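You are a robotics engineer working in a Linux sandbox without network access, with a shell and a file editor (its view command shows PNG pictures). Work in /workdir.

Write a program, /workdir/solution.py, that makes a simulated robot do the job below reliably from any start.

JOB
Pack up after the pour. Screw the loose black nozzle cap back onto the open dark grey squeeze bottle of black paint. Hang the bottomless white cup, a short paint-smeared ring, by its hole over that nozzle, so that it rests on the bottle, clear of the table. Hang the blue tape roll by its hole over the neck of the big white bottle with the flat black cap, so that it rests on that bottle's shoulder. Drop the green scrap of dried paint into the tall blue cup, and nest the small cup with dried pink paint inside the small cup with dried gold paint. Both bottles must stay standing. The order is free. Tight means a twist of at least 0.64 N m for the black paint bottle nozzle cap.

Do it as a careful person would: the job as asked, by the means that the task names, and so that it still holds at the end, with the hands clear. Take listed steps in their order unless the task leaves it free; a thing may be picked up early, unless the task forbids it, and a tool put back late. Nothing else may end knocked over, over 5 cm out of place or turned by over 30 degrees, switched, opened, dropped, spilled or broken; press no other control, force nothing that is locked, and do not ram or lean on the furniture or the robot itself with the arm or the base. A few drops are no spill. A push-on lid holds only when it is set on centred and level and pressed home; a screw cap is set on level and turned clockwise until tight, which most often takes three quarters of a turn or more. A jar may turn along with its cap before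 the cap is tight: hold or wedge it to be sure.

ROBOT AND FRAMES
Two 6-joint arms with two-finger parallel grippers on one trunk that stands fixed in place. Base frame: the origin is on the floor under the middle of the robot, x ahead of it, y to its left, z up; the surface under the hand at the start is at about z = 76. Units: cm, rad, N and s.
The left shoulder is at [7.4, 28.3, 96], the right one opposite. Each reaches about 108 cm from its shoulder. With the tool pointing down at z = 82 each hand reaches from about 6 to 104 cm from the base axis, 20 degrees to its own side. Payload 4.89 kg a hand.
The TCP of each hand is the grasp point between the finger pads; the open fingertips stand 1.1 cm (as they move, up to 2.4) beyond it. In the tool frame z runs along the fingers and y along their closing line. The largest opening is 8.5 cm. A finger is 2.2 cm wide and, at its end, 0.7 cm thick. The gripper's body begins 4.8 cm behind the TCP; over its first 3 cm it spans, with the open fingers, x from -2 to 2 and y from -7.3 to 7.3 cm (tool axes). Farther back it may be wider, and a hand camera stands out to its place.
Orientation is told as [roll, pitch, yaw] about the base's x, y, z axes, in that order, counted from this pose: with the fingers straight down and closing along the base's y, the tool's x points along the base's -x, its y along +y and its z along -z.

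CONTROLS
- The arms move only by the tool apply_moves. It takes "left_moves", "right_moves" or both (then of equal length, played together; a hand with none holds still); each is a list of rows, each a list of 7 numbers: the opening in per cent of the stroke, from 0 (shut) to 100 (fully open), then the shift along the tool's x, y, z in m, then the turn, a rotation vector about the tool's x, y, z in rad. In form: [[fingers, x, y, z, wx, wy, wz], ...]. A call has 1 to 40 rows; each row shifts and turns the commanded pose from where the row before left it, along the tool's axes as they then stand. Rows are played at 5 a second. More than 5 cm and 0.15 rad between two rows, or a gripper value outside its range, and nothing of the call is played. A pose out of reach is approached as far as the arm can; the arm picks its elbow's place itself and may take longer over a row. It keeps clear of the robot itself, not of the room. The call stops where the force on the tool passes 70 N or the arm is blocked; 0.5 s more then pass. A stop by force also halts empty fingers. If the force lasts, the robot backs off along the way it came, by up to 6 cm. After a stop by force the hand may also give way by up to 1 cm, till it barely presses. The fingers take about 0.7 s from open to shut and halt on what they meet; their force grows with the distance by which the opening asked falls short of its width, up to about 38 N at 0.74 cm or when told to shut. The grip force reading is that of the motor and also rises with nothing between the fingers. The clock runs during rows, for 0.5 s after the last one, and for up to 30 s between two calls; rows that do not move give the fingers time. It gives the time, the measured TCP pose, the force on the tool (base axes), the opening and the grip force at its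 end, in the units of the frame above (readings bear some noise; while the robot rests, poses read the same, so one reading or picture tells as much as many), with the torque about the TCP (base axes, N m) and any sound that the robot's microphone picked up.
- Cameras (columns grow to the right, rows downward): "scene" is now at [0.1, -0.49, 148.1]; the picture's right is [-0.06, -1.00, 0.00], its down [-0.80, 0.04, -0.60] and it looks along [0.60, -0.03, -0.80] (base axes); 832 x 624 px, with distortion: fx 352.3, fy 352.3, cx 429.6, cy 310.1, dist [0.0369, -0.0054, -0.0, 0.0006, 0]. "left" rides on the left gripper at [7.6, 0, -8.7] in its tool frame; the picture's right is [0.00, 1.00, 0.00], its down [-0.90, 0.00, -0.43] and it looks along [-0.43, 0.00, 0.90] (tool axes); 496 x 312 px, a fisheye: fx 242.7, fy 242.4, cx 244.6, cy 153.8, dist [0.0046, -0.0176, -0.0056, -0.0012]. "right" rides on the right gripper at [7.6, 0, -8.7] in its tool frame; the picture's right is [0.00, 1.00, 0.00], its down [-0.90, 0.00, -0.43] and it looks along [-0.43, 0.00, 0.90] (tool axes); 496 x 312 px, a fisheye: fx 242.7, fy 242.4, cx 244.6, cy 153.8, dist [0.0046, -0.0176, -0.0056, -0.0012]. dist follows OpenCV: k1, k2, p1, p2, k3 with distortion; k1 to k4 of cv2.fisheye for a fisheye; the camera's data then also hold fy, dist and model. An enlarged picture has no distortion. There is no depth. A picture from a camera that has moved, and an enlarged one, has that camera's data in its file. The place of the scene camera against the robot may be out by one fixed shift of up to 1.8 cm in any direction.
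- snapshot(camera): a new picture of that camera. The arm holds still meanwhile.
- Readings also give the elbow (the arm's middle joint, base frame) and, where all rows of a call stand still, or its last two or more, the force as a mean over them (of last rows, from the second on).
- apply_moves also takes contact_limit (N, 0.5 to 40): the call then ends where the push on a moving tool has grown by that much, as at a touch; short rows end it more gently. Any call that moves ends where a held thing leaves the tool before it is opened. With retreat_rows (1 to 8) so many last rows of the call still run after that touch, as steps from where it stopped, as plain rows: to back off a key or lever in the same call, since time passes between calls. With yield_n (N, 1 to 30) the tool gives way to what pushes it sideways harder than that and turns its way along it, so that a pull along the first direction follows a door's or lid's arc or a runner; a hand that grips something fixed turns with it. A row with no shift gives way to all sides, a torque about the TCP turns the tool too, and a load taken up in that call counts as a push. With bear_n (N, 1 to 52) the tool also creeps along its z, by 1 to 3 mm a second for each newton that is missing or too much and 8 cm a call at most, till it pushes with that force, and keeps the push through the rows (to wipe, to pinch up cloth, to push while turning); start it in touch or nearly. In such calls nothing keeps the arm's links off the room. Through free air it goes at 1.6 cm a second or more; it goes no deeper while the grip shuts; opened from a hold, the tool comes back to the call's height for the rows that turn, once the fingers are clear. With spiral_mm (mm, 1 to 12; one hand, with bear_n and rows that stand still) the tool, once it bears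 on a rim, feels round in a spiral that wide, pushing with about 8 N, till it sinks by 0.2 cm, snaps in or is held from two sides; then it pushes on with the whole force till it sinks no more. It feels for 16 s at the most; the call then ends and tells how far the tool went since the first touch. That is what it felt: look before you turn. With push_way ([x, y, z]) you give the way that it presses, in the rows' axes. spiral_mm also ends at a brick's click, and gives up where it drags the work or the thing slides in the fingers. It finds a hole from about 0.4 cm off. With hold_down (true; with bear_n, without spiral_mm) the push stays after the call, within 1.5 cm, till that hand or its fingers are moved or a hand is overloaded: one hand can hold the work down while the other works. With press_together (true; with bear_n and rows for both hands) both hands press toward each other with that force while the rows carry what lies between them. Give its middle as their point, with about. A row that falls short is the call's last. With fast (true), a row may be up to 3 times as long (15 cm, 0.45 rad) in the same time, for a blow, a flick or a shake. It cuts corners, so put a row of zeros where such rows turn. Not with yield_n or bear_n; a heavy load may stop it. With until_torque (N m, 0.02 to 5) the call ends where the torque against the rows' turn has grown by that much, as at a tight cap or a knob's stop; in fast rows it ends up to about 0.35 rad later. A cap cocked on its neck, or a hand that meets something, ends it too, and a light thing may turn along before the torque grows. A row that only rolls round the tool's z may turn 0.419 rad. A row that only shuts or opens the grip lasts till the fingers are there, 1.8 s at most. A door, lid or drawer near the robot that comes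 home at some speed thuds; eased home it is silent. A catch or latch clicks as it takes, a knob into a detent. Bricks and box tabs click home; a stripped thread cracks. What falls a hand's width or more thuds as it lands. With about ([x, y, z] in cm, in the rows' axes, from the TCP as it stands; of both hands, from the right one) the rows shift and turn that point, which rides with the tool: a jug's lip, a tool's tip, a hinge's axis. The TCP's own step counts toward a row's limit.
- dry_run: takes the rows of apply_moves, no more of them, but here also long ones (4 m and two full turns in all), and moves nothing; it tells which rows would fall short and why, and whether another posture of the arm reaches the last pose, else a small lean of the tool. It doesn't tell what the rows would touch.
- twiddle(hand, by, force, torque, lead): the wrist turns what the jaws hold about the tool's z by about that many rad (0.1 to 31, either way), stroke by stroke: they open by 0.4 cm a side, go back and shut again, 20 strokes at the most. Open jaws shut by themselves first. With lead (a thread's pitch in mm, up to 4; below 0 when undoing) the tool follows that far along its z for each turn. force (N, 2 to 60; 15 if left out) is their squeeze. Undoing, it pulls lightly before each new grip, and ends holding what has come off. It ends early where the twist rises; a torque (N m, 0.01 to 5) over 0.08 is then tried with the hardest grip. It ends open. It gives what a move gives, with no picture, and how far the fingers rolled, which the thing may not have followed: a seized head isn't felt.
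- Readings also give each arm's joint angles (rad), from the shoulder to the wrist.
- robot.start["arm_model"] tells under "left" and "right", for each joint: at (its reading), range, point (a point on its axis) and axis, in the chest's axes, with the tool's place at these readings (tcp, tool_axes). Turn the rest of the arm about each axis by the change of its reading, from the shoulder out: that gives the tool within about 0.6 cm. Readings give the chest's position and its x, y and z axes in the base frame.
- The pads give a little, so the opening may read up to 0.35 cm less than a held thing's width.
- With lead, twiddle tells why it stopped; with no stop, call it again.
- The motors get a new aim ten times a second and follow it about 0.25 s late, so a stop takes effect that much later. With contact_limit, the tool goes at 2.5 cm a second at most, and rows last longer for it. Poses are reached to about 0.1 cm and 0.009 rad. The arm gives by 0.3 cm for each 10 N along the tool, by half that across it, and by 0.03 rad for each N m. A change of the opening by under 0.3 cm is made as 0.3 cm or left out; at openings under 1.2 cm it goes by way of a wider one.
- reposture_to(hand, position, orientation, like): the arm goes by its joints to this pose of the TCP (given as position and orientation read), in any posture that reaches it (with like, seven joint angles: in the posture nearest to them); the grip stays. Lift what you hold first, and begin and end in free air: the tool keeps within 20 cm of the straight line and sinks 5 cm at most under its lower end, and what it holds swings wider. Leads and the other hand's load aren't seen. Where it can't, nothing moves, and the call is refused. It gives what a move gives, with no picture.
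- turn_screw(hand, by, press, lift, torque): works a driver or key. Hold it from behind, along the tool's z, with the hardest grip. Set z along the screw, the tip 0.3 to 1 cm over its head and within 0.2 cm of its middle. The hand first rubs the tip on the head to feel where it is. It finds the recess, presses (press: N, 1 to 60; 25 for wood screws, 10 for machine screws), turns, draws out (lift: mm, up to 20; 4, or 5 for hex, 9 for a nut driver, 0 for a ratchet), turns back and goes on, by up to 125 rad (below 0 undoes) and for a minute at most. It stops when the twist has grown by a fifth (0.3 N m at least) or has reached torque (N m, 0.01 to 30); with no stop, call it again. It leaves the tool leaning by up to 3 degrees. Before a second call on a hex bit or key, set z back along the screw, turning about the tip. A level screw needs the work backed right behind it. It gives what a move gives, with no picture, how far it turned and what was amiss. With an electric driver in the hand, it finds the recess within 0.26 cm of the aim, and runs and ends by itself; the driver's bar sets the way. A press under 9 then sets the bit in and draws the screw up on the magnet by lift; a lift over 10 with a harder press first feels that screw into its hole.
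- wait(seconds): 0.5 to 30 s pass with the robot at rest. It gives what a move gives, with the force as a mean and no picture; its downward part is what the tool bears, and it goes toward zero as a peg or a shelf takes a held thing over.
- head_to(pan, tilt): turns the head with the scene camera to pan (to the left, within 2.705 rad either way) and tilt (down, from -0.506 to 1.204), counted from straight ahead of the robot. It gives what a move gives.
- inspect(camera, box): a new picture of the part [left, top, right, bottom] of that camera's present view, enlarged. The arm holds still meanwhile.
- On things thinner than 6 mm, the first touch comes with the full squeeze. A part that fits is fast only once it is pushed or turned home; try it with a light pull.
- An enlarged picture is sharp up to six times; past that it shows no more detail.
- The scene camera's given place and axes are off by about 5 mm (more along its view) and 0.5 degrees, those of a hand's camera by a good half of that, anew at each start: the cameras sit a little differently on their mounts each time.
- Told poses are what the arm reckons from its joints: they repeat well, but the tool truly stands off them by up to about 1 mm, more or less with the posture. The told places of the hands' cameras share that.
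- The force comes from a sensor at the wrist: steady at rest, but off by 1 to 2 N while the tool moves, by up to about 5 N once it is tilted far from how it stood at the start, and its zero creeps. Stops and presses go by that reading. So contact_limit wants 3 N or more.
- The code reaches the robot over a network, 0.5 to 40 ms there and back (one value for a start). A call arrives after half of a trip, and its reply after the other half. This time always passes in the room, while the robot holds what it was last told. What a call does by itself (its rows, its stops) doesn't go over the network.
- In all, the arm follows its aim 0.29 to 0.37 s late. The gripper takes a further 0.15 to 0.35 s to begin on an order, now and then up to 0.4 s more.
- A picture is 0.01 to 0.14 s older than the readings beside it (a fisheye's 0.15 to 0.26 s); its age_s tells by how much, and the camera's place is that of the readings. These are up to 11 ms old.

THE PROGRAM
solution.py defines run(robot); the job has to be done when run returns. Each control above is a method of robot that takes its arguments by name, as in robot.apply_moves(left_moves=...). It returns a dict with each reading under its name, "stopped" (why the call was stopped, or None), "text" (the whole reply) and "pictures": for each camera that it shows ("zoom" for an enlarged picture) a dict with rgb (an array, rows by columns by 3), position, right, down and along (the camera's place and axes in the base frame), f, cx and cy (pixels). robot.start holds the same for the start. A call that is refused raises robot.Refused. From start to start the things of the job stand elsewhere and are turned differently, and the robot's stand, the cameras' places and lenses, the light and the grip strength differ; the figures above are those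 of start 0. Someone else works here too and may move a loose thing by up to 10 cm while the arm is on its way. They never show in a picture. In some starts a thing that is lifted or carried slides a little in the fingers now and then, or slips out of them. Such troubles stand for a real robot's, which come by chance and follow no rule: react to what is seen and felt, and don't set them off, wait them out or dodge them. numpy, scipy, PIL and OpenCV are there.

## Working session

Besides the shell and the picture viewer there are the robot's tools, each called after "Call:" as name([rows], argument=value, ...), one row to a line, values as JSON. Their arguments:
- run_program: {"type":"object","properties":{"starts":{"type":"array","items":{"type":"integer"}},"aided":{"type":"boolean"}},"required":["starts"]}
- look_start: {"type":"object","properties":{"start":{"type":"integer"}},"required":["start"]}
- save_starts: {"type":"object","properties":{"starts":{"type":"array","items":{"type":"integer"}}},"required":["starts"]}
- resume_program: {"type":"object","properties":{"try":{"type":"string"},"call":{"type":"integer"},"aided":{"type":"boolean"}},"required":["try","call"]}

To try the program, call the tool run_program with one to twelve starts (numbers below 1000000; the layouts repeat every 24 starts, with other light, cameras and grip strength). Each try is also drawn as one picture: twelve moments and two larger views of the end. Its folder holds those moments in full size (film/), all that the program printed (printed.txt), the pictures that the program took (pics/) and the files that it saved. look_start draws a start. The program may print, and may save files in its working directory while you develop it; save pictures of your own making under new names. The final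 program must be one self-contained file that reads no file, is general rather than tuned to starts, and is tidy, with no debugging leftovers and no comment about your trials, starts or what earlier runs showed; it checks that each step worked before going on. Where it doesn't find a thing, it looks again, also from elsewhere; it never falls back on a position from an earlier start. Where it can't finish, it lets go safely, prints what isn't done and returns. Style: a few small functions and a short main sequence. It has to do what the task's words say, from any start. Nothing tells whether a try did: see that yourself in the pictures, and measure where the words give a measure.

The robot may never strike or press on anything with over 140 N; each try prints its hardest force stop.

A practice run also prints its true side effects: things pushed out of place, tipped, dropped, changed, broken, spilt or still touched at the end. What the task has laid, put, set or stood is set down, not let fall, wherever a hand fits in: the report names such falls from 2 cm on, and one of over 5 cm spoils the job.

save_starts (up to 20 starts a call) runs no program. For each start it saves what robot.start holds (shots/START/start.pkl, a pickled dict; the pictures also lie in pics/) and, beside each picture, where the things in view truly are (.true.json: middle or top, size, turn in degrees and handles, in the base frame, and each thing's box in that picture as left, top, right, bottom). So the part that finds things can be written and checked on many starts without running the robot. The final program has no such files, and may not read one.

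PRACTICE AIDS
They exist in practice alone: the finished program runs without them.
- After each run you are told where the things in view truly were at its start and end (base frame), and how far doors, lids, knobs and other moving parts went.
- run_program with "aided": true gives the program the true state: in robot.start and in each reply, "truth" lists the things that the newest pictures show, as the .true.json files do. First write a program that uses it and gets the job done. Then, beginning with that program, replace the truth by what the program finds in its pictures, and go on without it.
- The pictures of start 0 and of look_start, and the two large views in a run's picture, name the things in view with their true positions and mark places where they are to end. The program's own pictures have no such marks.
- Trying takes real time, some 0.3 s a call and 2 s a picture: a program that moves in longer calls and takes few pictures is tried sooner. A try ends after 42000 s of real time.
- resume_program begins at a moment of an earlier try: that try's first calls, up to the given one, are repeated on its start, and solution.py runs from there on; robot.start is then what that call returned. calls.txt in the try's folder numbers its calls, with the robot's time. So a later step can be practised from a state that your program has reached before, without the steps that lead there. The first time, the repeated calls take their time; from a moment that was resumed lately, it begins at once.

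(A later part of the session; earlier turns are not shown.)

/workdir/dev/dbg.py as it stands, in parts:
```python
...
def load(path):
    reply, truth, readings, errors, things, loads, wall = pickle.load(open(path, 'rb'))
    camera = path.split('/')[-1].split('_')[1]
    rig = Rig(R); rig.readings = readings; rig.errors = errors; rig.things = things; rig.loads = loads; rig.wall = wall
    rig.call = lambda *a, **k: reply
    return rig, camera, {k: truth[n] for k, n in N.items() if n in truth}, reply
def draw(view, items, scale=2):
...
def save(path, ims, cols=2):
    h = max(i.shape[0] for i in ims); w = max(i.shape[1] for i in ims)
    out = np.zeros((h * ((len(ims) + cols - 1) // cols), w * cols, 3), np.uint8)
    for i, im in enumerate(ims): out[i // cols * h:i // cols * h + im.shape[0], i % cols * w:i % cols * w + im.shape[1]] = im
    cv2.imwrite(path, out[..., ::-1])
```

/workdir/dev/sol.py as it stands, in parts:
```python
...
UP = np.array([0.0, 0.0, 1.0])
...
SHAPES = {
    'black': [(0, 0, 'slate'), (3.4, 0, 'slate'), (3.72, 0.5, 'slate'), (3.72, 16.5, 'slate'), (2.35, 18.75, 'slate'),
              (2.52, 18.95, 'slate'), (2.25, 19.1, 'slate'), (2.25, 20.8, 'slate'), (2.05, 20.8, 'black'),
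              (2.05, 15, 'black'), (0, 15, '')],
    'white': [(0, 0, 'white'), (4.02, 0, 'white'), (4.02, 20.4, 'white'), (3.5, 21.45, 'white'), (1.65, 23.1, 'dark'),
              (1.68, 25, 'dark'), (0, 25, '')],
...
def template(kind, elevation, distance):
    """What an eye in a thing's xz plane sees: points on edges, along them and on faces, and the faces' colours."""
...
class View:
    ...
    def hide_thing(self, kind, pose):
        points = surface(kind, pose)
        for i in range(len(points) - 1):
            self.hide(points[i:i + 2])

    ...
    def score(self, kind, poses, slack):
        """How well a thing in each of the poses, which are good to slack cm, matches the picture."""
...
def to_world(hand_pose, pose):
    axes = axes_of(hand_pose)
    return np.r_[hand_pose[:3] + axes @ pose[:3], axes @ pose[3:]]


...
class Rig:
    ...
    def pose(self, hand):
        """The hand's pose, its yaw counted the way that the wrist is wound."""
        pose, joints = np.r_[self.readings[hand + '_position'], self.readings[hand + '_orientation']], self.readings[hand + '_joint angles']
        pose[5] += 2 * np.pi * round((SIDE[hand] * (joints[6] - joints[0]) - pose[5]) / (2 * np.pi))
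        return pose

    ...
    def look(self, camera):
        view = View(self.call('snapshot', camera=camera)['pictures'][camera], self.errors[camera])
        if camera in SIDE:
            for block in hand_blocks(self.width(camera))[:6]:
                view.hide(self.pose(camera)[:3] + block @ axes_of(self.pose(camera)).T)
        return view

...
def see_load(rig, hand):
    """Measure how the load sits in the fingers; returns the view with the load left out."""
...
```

```bash
cd /workdir && cat dev/aided1.py | sed -n 1,220p
```

```text
import pickle
import numpy as np, cv2
from scipy.spatial.transform import Rotation as Rot
DOWN=np.diag([-1.,1.,-1.])
def ori(roll=0,pitch=0,yaw=0): return Rot.from_euler('xyz',[roll,pitch,yaw]).as_matrix()@DOWN
def project(pic,P):
    P=np.asarray(P,float)-pic['position']
    x,y,z=P@pic['right'],P@pic['down'],P@pic['along']
    d=pic.get('dist'); 
    if pic.get('model')=='fisheye':
        r=np.hypot(x,y)+1e-9; t=np.arctan2(r,z)
        s=t*(1+d[0]*t**2+d[1]*t**4+d[2]*t**6+d[3]*t**8)/r
        u,v=x*s,y*s
    else:
        u,v=x/z,y/z
        if d is not None:
            r2=u*u+v*v; s=1+d[0]*r2+d[1]*r2**2+d[4]*r2**3
            u,v=u*s+2*d[2]*u*v+d[3]*(r2+2*u*u),v*s+d[2]*(r2+2*v*v)+2*d[3]*u*v
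    return np.stack([pic['f']*u+pic['cx'],pic.get('fy',pic['f'])*v+pic['cy']],-1)
class Bot:
    def __init__(s,robot):
        s.r=robot; s.last=robot.start; s.grip={'left':100,'right':100}; s.truth={}; s.n=0; s.take(robot.start)
    def take(s,rep):
        s.last={**s.last,**rep}
        for t in rep.get('truth',[]) or []:
            if isinstance(t,dict): s.truth[t['name']]=t
        return rep
    def pose(s,h): return np.array(s.last[h+'_position']),ori(*s.last[h+'_orientation'])
    def rows(s,h,way,grip=None,step=4.0,turn=0.14):
        p,R=s.pose(h); out=[]
        if grip is not None: s.grip[h]=grip
        for q,S in way:
            q=p if q is None else np.array(q,float); S=R if S is None else S
            w=Rot.from_matrix(R.T@S).as_rotvec()
            n=int(max(1,np.ceil(np.linalg.norm(q-p)/step),np.ceil(np.linalg.norm(w)/turn)))
            d=(q-p)/n
            for i in range(n):
                out.append([s.grip[h],*(R.T@d/100),*(w/n)]); R=R@Rot.from_rotvec(w/n).as_matrix()
            p=q
        return [[float(a) for a in r] for r in out]
    def go(s,h,q=None,S=None,grip=None,step=4.0,turn=0.14,**k):
        rows=s.rows(h,[(q,S)],grip,step,turn)
        for i in range(0,len(rows),40):
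            rep=s.take(s.r.apply_moves(**{h+'_moves':rows[i:i+40]},**k))
            if rep['stopped']: print('STOP',rep['stopped']); break
        print(h,'want',None if q is None else np.round(q,2),'at',rep[h+'_position'],rep[h+'_orientation'],'F',rep[h+'_wrist_force'],'w',rep[h+'_gripper_width'],rep[h+'_gripper_force'],'t',rep['time'])
        return rep
    def fingers(s,h,g):
        s.grip[h]=g
        rep=s.take(s.r.apply_moves(**{h+'_moves':[[g,0,0,0,0,0,0]]*2}))
        print(h,'fingers',g,'w',rep[h+'_gripper_width'],rep[h+'_gripper_force'],'F',rep[h+'_wrist_force'],rep['stopped'])
        return rep
    def save(s,rep,tag):
        s.n+=1; pickle.dump((rep,dict(s.truth)),open(f'r{s.n:03d}_{tag}.pkl','wb'))
    def snap(s,c,tag=''):
        rep=s.take(s.r.snapshot(camera=c)); s.save(rep,c+tag); return rep['pictures'][c]
    def zoom(s,c,pic,P,rad,tag=''):
        P=np.array(P,float)
        uv=project(pic,P+rad*np.array([pic['right'],-pic['right'],pic['down'],-pic['down']]))
        H,W=pic['rgb'].shape[:2]
        box=[int(max(0,uv[:,0].min())),int(max(0,uv[:,1].min())),int(min(W,uv[:,0].max())),int(min(H,uv[:,1].max()))]
        rep=s.take(s.r.inspect(camera=c,box=box)); s.save(rep,'zoom'+c+tag); return rep['pictures']['zoom']
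def aim(az,down,roll=0):
    return Rot.from_euler('z',az).as_matrix()@ori(0,-(np.pi/2-down),0)@Rot.from_euler('z',roll).as_matrix()
def tip(w): return 1.1+np.sqrt(32.5-(w/2-0.6)**2)-4.38
def pct(w): return float(np.clip(w/8.5*100,0,100))
def brief(rep,h):
    print('   ',[l for l in rep['text'].split('\n') if not l.startswith(('left','right','chest','head','time'))],rep[h+'_position'],rep[h+'_orientation'],'F',rep[h+'_wrist_force'],'T',rep[h+'_torque'],rep[h+'_gripper_width'],rep[h+'_gripper_force'],rep['time'])
N={'blk':'black paint bottle','ring':'bottomless plastic cup','tape':'masking tape','wht':'bottle of titanium white acrylic','skin':'dried paint skin','blue':'blue rinsing cup','pink':'used cup with dried pink paint','gold':'used cup with dried gold paint','cap':'black paint bottle nozzle cap'}
import io,contextlib,sys
OUT=open('log.txt','w',buffering=1)
def say(*a): print(*a,file=OUT)
def run(robot):
  with contextlib.redirect_stdout(open('verbose.txt','w')):
    b=Bot(robot)
    def T(k): return np.array(b.truth[N[k]]['centre'][:2])
    def S(k): t=b.truth[N[k]]; return t['centre'],t['yaw'],t['tilt']
    def radial(h,P):
        d=P-[6,42 if h=='left' else -42]
        return np.arctan2(d[1],d[0])+np.arcsin(13.3/np.linalg.norm(d))*(1 if h=='left' else -1)
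    def go(h,q,R=None,**k):
        rep=b.go(h,q,R,**k)
        if rep['stopped'] and 'as much as was asked' not in rep['stopped']: say('   STOP',rep['time'],rep['stopped'][:100],rep[h+'_position'])
        return rep
    def rel(h,k):
        p,R=b.pose(h); return np.round(R.T@(np.array(b.truth[N[k]]['centre'])-p),1),b.truth[N[k]]['tilt'],b.last[h+'_gripper_width'],b.last[h+'_gripper_force']
    def park(h):
        p,R=b.pose(h); go(h,(p[0],p[1],max(p[2],112))); go(h,(40,52 if h=='left' else -52,114),ori())
    def pick(h,k,z,R,op,shut,off=(0,0),safe=110):
        for i in range(3):
            P=T(k); p,_=b.pose(h); Rk=R()
            if k!='ring':
                if np.linalg.norm(p[:2]-P-off)>1: go(h,(p[0],p[1],safe))
                go(h,(*(P+off),safe),Rk,grip=pct(op))
            else: go(h,(P[0]-20,P[1],108),Rk,grip=pct(op))
            b.snap(h,'_far_'+k)
            ok=True
            for dz in (10,4,0):
                if np.linalg.norm(T(k)-P)>0.7: say('  MOVED',k,'before dz',dz,P,'->',S(k),b.last['time']); ok=False; break
                go(h,(*(P+off),z+dz),**({} if dz==10 else dict(contact_limit=4,step=0.5))); b.snap(h,f'_dz{dz}_'+k)
            if ok and np.linalg.norm(T(k)-P)>0.7: say('  MOVED',k,'at grasp',P,'->',S(k),b.last['time']); ok=False
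            if not ok:
                go(h,(*(P+off),z+10))
                if k=='ring': go(h,(P[0]-20,P[1],108))
                continue
            rep=b.fingers(h,pct(shut))
            if rep['stopped']: say('   STOP closing',rep['stopped'][:100])
            b.snap(h,'_shut_'+k); say('  shut',k,*rel(h,k))
            return True
    def carry(h,k,way):
        for q in way:
            rep=go(h,q); b.snap(h,'_carry_'+k); say('  carry',k,*rel(h,k),rep['time'])
            if rep['stopped'] or np.linalg.norm(rel(h,k)[0])>7:
                robot.wait(seconds=2); b.snap(h,'_lost_'+k); b.snap('scene','_lost_'+k); say('  LOST',k,S(k)); return False
        return True
    park('left'); park('right'); b.snap('scene','_first')
    if N['cap'] not in b.truth:
        b.truth[N['cap']]={'centre':[*(T('blk')+[-1,28]),78.3],'tilt':0,'yaw':0}
    def scrap():
        h='left'
        if not pick(h,'skin',76.1+tip(4.8),lambda:ori(0,0,(np.radians(b.truth[N['skin']]['yaw'])-np.pi/2+2)%np.pi-2),6.6,4.1,safe=104): return
        P=T('skin'); Q=T('blue')
        if not carry(h,'skin',[(*P,84),(*P,96),(*Q,96)]): return
        if np.linalg.norm(T('blue')-Q)>0.7: say('  MOVED blue',Q,S('blue')); Q=T('blue'); go(h,(*Q,96))
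        go(h,(*Q,88),contact_limit=4,step=0.5); b.snap(h,'_in'); b.fingers(h,pct(5.2)); go(h,(*Q,98)); b.snap(h,'_done_skin'); say('  done',S('skin'),S('blue')); return True
    def pink():
        h='right'
        if not pick(h,'pink',82.1-1.0+tip(6.1),ori,8.5,5.6): return
        P=T('pink'); Q=T('gold')
        if not carry(h,'pink',[(*P,87),(*P,93),(*Q,93)]): return
        if np.linalg.norm(T('gold')-Q)>0.7: say('  MOVED gold',Q,S('gold')); Q=T('gold'); go(h,(*Q,93))
        rep=go(h,(*Q,83),contact_limit=3,step=0.3); b.snap(h,'_in'); say('  in',rep[h+'_position'],S('pink')); b.fingers(h,pct(7.5)); go(h,(*Q,94)); b.snap(h,'_done_pink'); say('  done',S('pink'),S('gold')); return True
    def tape():
        h='right'; off=np.array([0,-4.7])
        if not pick(h,'tape',78.5-1.3+tip(2),ori,4.5,0,off): return
        P=T('tape')+off; Q=T('wht')+off
        if not carry(h,'tape',[(*P,86),(*P,110),(*Q,110)]): return
        if np.linalg.norm(T('wht')+off-Q)>0.7: say('  MOVED wht',Q,S('wht')); Q=T('wht')+off; go(h,(*Q,110))
        rep=go(h,(*Q,99),contact_limit=3,step=0.3); b.snap(h,'_in'); say('  in',rep[h+'_position'],S('tape')); b.fingers(h,pct(2.5)); go(h,(*Q,112)); b.snap(h,'_done_tape'); say('  done',S('tape'),S('wht')); return True
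    def cap():
        h='right'
        for i in range(2):
            B=T('blk'); az=radial(h,B); R=aim(az,np.radians(25)); G=np.array([*B,88.5])-0.7*np.array([np.cos(az),np.sin(az),0])
            go(h,G-9*R[:,2]+[0,0,22],R,grip=100); b.snap(h,'_above_blk'); go(h,G-9*R[:,2],R); b.snap(h,'_side_blk')
            if np.linalg.norm(T('blk')-B)<0.7: break
            say('  MOVED blk',B,S('blk'))
        go(h,G,R,step=0.5,contact_limit=5); b.snap(h,'_around_blk'); b.fingers(h,pct(6.7))
        h='left'; done=False
        for i in range(2):
            if b.truth[N['cap']]['tilt']>20: break
            e=np.random.default_rng().normal(0,0.13,4); say('  errors',e.round(2))
            if not pick(h,'cap',76.2+tip(5.1),ori,7.2,0,off=np.array([e[0],0])): break
            P=T('cap')
            if not carry(h,'cap',[(*P,84),(*P,109),(*B,109)]): continue
            A=B+e[1:3]+(b.pose(h)[0][:2]-T('cap')); go(h,(*A,102))
            rep=go(h,(*A,96),step=0.3,contact_limit=5); b.snap(h,'_in'); say('  in',rep[h+'_position'],S('cap'))
            rep=b.take(robot.apply_moves(left_moves=[[0,0,0,0,0,0,0]]*5,bear_n=10,spiral_mm=5)); b.snap(h,'_spiral'); say('  spiral',[l for l in rep['text'].split('\n') if not l.startswith(('left','right','chest','head'))],rep[h+'_position'],rep[h+'_wrist_force'],S('cap'),S('blk'))
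            rep=b.take(robot.twiddle(hand='left',by=12,force=20,torque=0.8,lead=3)); say('  ',[l for l in rep['text'].split('\n') if not l.startswith(('left','right','chest','head','time'))])
            b.fingers(h,pct(7.5)); go(h,(*B,110)); b.snap(h,'_done_cap'); say('  done',S('cap'),S('blk')); done=True; break
        park('left'); b.fingers('right',100); go('right',G-9*R[:,2],R); go('right',G-9*R[:,2]+[0,0,22],R)
        return True
    def ring():
        P=T('ring'); h='left' if P[1]>=0 else 'right'; R=aim(radial(h,P),np.radians(60))
        if not pick(h,'ring',84.9+0.6+2.15,lambda:R,8.5,5.6): return
        P=T('ring'); Q=T('blk')
        if not carry(h,'ring',[(*P,95),(P[0]-20,P[1],107),(*Q,107)]): return
        if np.linalg.norm(T('blk')-Q)>0.7: say('  MOVED blk',Q,S('blk')); Q=T('blk'); go(h,(*Q,107))
        rep=go(h,(*Q,95.5),contact_limit=3,step=0.3); b.snap(h,'_in'); say('  in',rep[h+'_position'],S('ring')); b.fingers(h,100); go(h,(*Q,110)); b.snap(h,'_done_ring'); say('  done',S('ring'),S('blk')); return True
    for f,k in ((cap,'cap'),(scrap,'skin'),(pink,'pink'),(tape,'tape'),(ring,'ring')):
        for i in range(2):
            say(f.__name__)
            ok=f()
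            if k=='ring':
                for h in ('left','right'):
                    p,_=b.pose(h)
                    if p[0]>70: go(h,(p[0],p[1],max(p[2],97))); go(h,(p[0]-20,p[1],108))
            for h in ('left','right'):
                if abs(b.pose(h)[0][1])<51: park(h)
            b.snap('scene','_after_'+k)
            if ok or (b.truth[N[k]]['tilt']>20 and k not in('skin','tape')): break
```

```bash
cd /workdir && grep -n "tighten" -A40 runs/014_start0/log.txt | cut -c1-190 | head -60
```

```text
348:tighten () #209 t=290
349-  #210 move left [39.92 51.95 114.12 0.01 -0.00 0.00] w 8.48 0.0 F [0.1, -0.8, 0.3] 
350-  approach (black,(right),(-65,-55)) #210 t=294
351-    choose (right,[40.81 11.11 88.66 0.00 -0.96 0.79]) room [3.40] wall 52.92
352-    #212 move right [35.01 5.20 94.31 -0.01 -0.96 0.79] w 8.53 0.1 F [1.7, 1.2, 0.9] 
353-    track black 1 (0.35,[41.33 11.99 86.40 0.00 0.00 1.00]) ERR [0.13 0.19 0.00] tilt 0/0
354-    track black 11 (0.35,[41.33 11.99 86.40 0.00 0.00 1.00]) ERR [0.13 0.19 0.00] tilt 0/0
355-    loosen black (0.46,[41.03 11.68 86.80 0.00 -0.01 1.00]) ERR [-0.17 -0.12 0.40] tilt 0/0
356-    #214 move right [38.24 9.00 91.31 0.01 -0.96 0.78] w 8.53 0.1 F [1.6, 0.6, 0.9] 
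357-    track black 1 (0.39,[41.71 12.23 86.80 0.00 -0.01 1.00]) ERR [0.51 0.43 0.40] tilt 0/0
358-    track black 11 (0.36,[41.50 12.12 86.40 0.00 0.00 1.00]) ERR [0.30 0.32 0.00] tilt 0/0
359-    loosen black (0.39,[41.71 12.23 86.80 0.00 -0.01 1.00]) ERR [0.51 0.43 0.40] tilt 0/0
360-    #216 move right [35.07 5.84 94.39 0.01 -0.96 0.78] w 8.53 0.1 F [2.0, 1.0, 0.2] 
361-    choose (right,[41.25 11.76 89.06 0.00 -0.96 0.79]) room [2.88] wall 52.92
362-    #218 move right [35.49 6.05 94.79 -0.01 -0.96 0.79] w 8.53 0.1 F [1.7, 0.7, 0.4] 
363-    track black 1 (0.39,[41.05 11.69 86.80 -0.01 -0.00 1.00]) ERR [-0.15 -0.11 0.40] tilt 0/0
364-    track black 11 (0.38,[41.07 11.76 86.80 -0.00 -0.00 1.00]) ERR [-0.13 -0.04 0.40] tilt 0/0
365-    loosen black (0.39,[41.05 11.69 86.80 -0.01 -0.00 1.00]) ERR [-0.15 -0.11 0.40] tilt 0/0
366-    #220 move right [38.26 8.90 91.30 0.01 -0.96 0.78] w 8.53 0.1 F [1.7, 0.7, 0.9] 
367-    track black 1 (0.36,[41.07 11.80 86.80 -0.00 -0.00 1.00]) ERR [-0.13 0.00 0.40] tilt 0/0
368-    track black 11 (0.39,[41.69 12.19 86.40 0.00 0.00 1.00]) ERR [0.49 0.39 0.00] tilt 0/0
369-    loosen black (0.39,[41.69 12.19 86.40 0.00 0.00 1.00]) ERR [0.49 0.39 0.00] tilt 0/0
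370-    #222 move right [35.33 5.93 94.18 0.01 -0.96 0.78] w 8.53 0.0 F [2.1, 0.6, 0.3] 
371-    choose (right,[41.23 11.73 88.66 0.00 -0.96 0.79]) room [2.91] wall 52.92
372-    #224 move right [35.45 5.93 94.44 0.01 -0.96 0.79] w 8.53 0.0 F [1.5, 0.6, 0.6] 
373-    track black 1 (0.27,[41.36 12.02 86.40 0.00 0.00 1.00]) ERR [0.16 0.22 0.00] tilt 0/0
374-    track black 11 (0.32,[41.34 11.99 86.40 0.00 0.00 1.00]) ERR [0.14 0.19 0.00] tilt 0/0
375-    loosen black (0.39,[40.99 11.62 86.97 0.00 -0.01 1.00]) ERR [-0.21 -0.18 0.57] tilt 0/0
376-    #226 move right [38.19 8.84 91.49 -0.01 -0.95 0.79] w 8.53 0.0 F [1.7, 0.6, 1.0] 
377-    track black 1 (0.35,[42.04 12.44 86.97 0.01 -0.00 1.00]) ERR [0.84 0.64 0.57] tilt 0/0
378-    track black 11 (0.36,[41.48 12.07 86.40 0.00 0.00 1.00]) ERR [0.28 0.27 0.00] tilt 0/0
379-    loosen black (0.36,[41.48 12.07 86.40 0.00 0.00 1.00]) ERR [0.28 0.27 0.00] tilt 0/0
380-    #228 move right [35.23 5.85 94.43 -0.01 -0.96 0.79] w 8.53 0.1 F [1.9, 1.1, 0.3] 
381-    choose (right,[41.02 11.61 88.66 0.00 -0.96 0.79]) room [3.14] wall 52.92
382-    #230 move right [35.24 5.86 94.43 -0.01 -0.95 0.79] w 8.53 0.0 F [2.2, 1.1, 0.4] 
383-    track black 1 (0.28,[41.28 11.97 86.40 0.00 0.00 1.00]) ERR [0.08 0.17 0.00] tilt 0/0
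384-    track black 11 (0.28,[41.28 11.97 86.40 0.00 0.00 1.00]) ERR [0.08 0.17 0.00] tilt 0/0
385-    loosen black (0.40,[40.99 11.67 86.96 -0.00 -0.01 1.00]) ERR [-0.21 -0.13 0.56] tilt 0/0
386-    #232 move right [38.20 8.81 91.47 0.01 -0.96 0.78] w 8.53 0.1 F [1.3, 0.4, 1.0] 
387-    track black 1 (0.27,[41.26 11.97 86.96 -0.01 -0.00 1.00]) ERR [0.06 0.17 0.56] tilt 0/0
388-    track black 11 (0.36,[41.51 12.13 86.40 0.00 0.00 1.00]) ERR [0.31 0.33 0.00] tilt 0/0
--
445:  !! tighten Trouble('could not get round the cap')
446-Traceback (most recent call last):
447-  File "solution.py", line 872, in run
448-    try: _run0(robot)
449-         ~~~~~^^^^^^^
450-  File "solution.py", line 803, in run
451:    if not (bring(rig, 'cap') and tighten(rig)):
452-                                  ~~~~~~~^^^^^
453-  File "solution.py", line 832, in g
454-    try: r = fn(*a, **k)
455-             ~~^^^^^^^^^
456:  File "solution.py", line 787, in tighten
457-    hand = approach(rig, 'cap', ['left'], (0,))
458-  File "solution.py", line 832, in g
459-    try: r = fn(*a, **k)
460-             ~~^^^^^^^^^
461-  File "solution.py", line 635, in approach
462-    raise Trouble(f'could not get round the {kind}')
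```

```bash
cd /workdir && ls runs/014_start0 | grep right_approach | head; cat > /tmp/a.py <<'EOF'
import sys; sys.path.insert(0,'/workdir/dev')
from dbg import *
ims=[]
for f in sorted(glob.glob('runs/014_start0/c*right_approach.pkl'))[:2]:
    rig,cam,T,_=load(f); v=rig.look(cam)
    it=[('black',np.r_[T['black']['centre'],UP],(255,0,0)),('cap',np.r_[T['cap']['centre'],UP],(0,255,0))]
    ims.append(draw(v,it,2))
save('/tmp/o.png',ims,1)
EOF
python /tmp/a.py
```

```text
c213_right_approach.pkl
c215_right_approach.pkl
c219_right_approach.pkl
c221_right_approach.pkl
c225_right_approach.pkl
c227_right_approach.pkl
c231_right_approach.pkl
c233_right_approach.pkl
c235_right_approach.pkl
```

View /tmp/o.png

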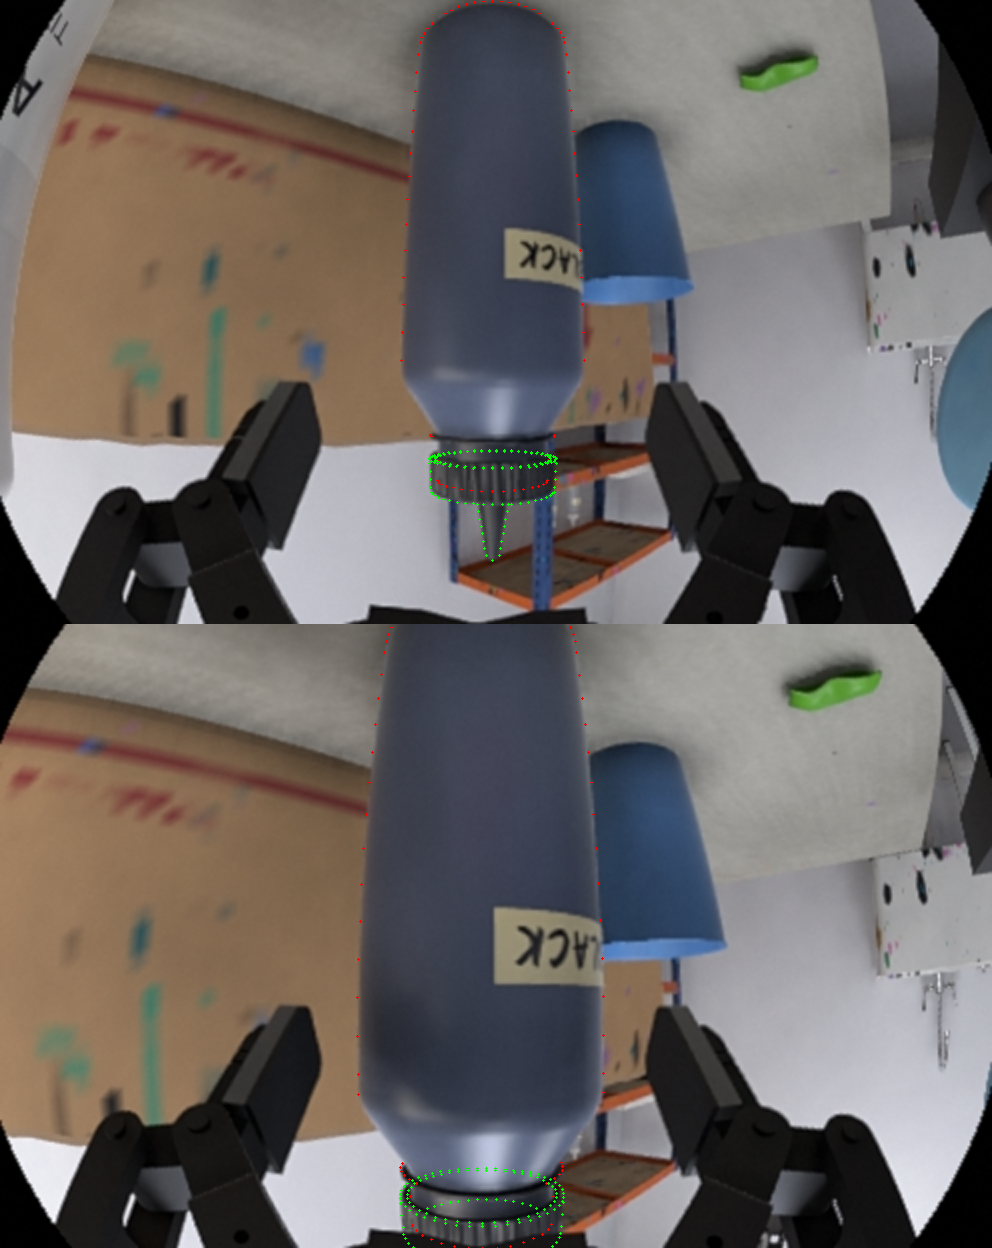

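```bash
cd /workdir && cat > /tmp/a.py <<'EOF'
import sys; sys.path.insert(0,'/workdir/dev')
from dbg import *
V=[]
rig2,_,_,_=load('runs/014_start0/c033_left_see_load.pkl')
for f in sorted(glob.glob('runs/014_start0/c*_calibrate.pkl'))+sorted(glob.glob('runs/014_start0/c*see_load.pkl'))[:4]+sorted(glob.glob('runs/014_start0/c*right_approach.pkl'))[:6]:
    rig,cam,T,_=load(f); rig.errors=rig2.errors
    if 'black' not in T: continue
    v=rig.look(cam)
    if rig.loads: v.hide_thing('cap',to_world(rig.pose(cam),rig.loads[cam][1]))
    if 'approach' in f: v.hide_thing('cap',np.r_[T['cap']['centre'],UP])
    V.append((f,v,np.r_[T['black']['centre'],UP]))
def prof(p):
    r0,r,z1,r2,z2,r3,z3,rn,top,ra,za=p
    return [(0,0,'slate'),(r0,0,'slate'),(r,0.5,'slate'),(r,z1,'slate'),(ra,za,'slate'),(r2,z2,'slate'),(r3,z3,'slate'),(rn+.05,z3+0.15,'slate'),(rn,top,'black'),(2.05,15,'black'),(0,15,'')]
def ev(p,show=False):
    sol.SHAPES['black']=prof(p); template.cache_clear(); out=[]
    g=np.stack(np.meshgrid(*[np.arange(-.2,.21,.05)]*2),-1).reshape(-1,2)
    for f,v,t in V:
        t=t.copy(); t[2]=76+p[8]/2
        P=t+np.c_[g,np.zeros((len(g),4))]; s=v.score('black',P,0.03); out.append(s.max())
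        if show: print(f[-24:],round(s.max(),2),g[s.argmax()].round(2))
    return np.mean(out)
p=np.array([3.4,3.62,16.0,2.35,18.75,2.52,18.95,2.12,20.7,3.5,16.7]); b=ev(p); print(b)
for st in (.2,.1,.05):
    for rep in range(2):
        for i in range(len(p)):
            for d in (st,-st):
                while True:
                    q=p.copy(); q[i]+=d*(1 if i in(2,4,6,8,10) else .5)
                    if q[4]>=q[6] or q[2]>=q[10]: break
                    s=ev(q)
                    if s>b+1e-3: p,b=q,s
                    else: break
    print(p.round(2),b)
ev(p,True)
EOF
time python /tmp/a.py
```

```text
0.4532177395680371
[ 3.6   3.62 16.6   2.65 18.55  2.42 18.95  2.12 20.7   3.6  16.7 ] 0.5096512401805204
[ 3.55  3.62 16.6   2.65 18.55  2.42 18.95  2.07 20.8   3.6  16.7 ] 0.5227253016303567
[ 3.55  3.64 16.6   2.65 18.55  2.42 18.95  2.07 20.8   3.6  16.7 ] 0.5239213792716756
c005_scene_calibrate.pkl 0.61 [0.05 0.05]
/c007_left_calibrate.pkl 0.54 [ 0.05 -0.2 ]
/c009_left_calibrate.pkl 0.53 [-0.   -0.05]
/c011_left_calibrate.pkl 0.55 [ 0.1 -0. ]
c014_right_calibrate.pkl 0.55 [0.05 0.1 ]
c016_right_calibrate.pkl 0.59 [-0.    0.05]
c018_right_calibrate.pkl 0.55 [0.05 0.05]
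0/c033_left_see_load.pkl 0.56 [ 0.15 -0.15]
0/c040_left_see_load.pkl 0.57 [ 0.15 -0.15]
0/c047_left_see_load.pkl 0.63 [ 0.05 -0.15]
0/c071_left_see_load.pkl 0.59 [ 0.05 -0.1 ]
/c213_right_approach.pkl 0.52 [0.2 0.2]
/c215_right_approach.pkl 0.42 [0.2  0.15]
/c219_right_approach.pkl 0.42 [0.15 0.15]
/c221_right_approach.pkl 0.42 [0.2  0.15]
/c225_right_approach.pkl 0.43 [0.15 0.15]
/c227_right_approach.pkl 0.41 [0.2  0.15]
real	0m6.297s
user	0m6.288s
sys	0m0.114s
```

```bash
cd /workdir && ls runs/*/*zoom*.pkl | head -20; cat > /tmp/a.py <<'EOF'
import pickle,glob,numpy as np
for f in sorted(glob.glob('runs/*/*zoomscene*.pkl'))[:4]:
    rep,T=pickle.load(open(f,'rb')); p=rep['pictures']['zoom']
    print(f,{k:(v.shape if k=='rgb' else v) for k,v in p.items()}, rep['text'][:300])
f=sorted(glob.glob('runs/*/*zoomscene*.pkl'))[0]
import os
g=sorted(glob.glob(os.path.dirname(f)+'/r*_scene*.pkl'))[0]
rep,T=pickle.load(open(g,'rb')); p=rep['pictures']['scene']; print({k:(v.shape if k=='rgb' else v) for k,v in p.items()})
EOF
python /tmp/a.py
```

```text
runs/003_start0/r002_zoomscene.pkl
runs/003_start0/r003_zoomscene.pkl
runs/003_start0/r004_zoomscene.pkl
runs/003_start0/r005_zoomscene.pkl
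runs/003_start0/r006_zoomscene.pkl
runs/003_start0/r007_zoomscene.pkl
runs/003_start0/r008_zoomscene.pkl
runs/003_start0/r009_zoomscene.pkl
runs/003_start0/r010_zoomscene.pkl
runs/003_start0/r011_zoomscene.pkl
runs/004_start0/r002_zoomscene.pkl
runs/004_start0/r003_zoomscene.pkl
runs/004_start0/r004_zoomscene.pkl
runs/004_start0/r005_zoomscene.pkl
runs/004_start0/r006_zoomscene.pkl
runs/004_start0/r007_zoomscene.pkl
runs/004_start0/r008_zoomscene.pkl
runs/004_start0/r009_zoomscene.pkl
runs/004_start0/r010_zoomscene.pkl
runs/004_start0/r011_zoomscene.pkl
runs/003_start0/r002_zoomscene.pkl {'position': array([ 1.000e-01, -4.900e-01,  1.481e+02]), 'right': array([-0.0556, -0.9985,  0.    ]), 'down': array([-0.797 ,  0.0444, -0.6023]), 'along': array([ 0.6014, -0.0335, -0.7982]), 'f': 1756.7, 'cx': 724.3, 'cy': 174.9, 'age_s': 0.038, 'rgb': (627, 832, 3)} 4.99 times; it has an f, cx and cy of its own
runs/003_start0/r003_zoomscene.pkl {'position': array([ 1.000e-01, -4.900e-01,  1.481e+02]), 'right': array([-0.0556, -0.9985,  0.    ]), 'down': array([-0.797 ,  0.0444, -0.6023]), 'along': array([ 0.6014, -0.0335, -0.7983]), 'f': 4172.5, 'cx': 1209.2, 'cy': 238.1, 'age_s': 0.021, 'rgb': (627, 832, 3)} 11.84 times; it has an f, cx and cy of its own
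runs/003_start0/r004_zoomscene.pkl {'position': array([ 1.000e-01, -4.900e-01,  1.481e+02]), 'right': array([-0.0556, -0.9985,  0.    ]), 'down': array([-0.797 ,  0.0443, -0.6023]), 'along': array([ 0.6014, -0.0335, -0.7982]), 'f': 5184.2, 'cx': 1216.4, 'cy': 1889.7, 'age_s': 0.048, 'rgb': (627, 832, 3)} 14.72 times; it has an f, cx and cy of its own
runs/003_start0/r005_zoomscene.pkl {'position': array([ 1.000e-01, -4.900e-01,  1.481e+02]), 'right': array([-0.0556, -0.9985,  0.    ]), 'down': array([-0.797 ,  0.0444, -0.6023]), 'along': array([ 0.6014, -0.0335, -0.7982]), 'f': 3081.6, 'cx': -539.3, 'cy': -225.1, 'age_s': 0.021, 'rgb': (627, 832, 3)} 8.75 times; it has an f, cx and cy of its own
{'position': array([ 1.000e-01, -4.900e-01,  1.481e+02]), 'right': array([-0.0556, -0.9985,  0.    ]), 'down': array([-0.797 ,  0.0444, -0.6023]), 'along': array([ 0.6014, -0.0335, -0.7982]), 'f': 352.3, 'cx': 429.6, 'cy': 310.1, 'fy': 352.3, 'dist': array([ 0.0369, -0.0054, -0.    ,  0.0006,  0.    ]), 'model': 'radial', 'age_s': 0.031, 'rgb': (624, 832, 3)}
```

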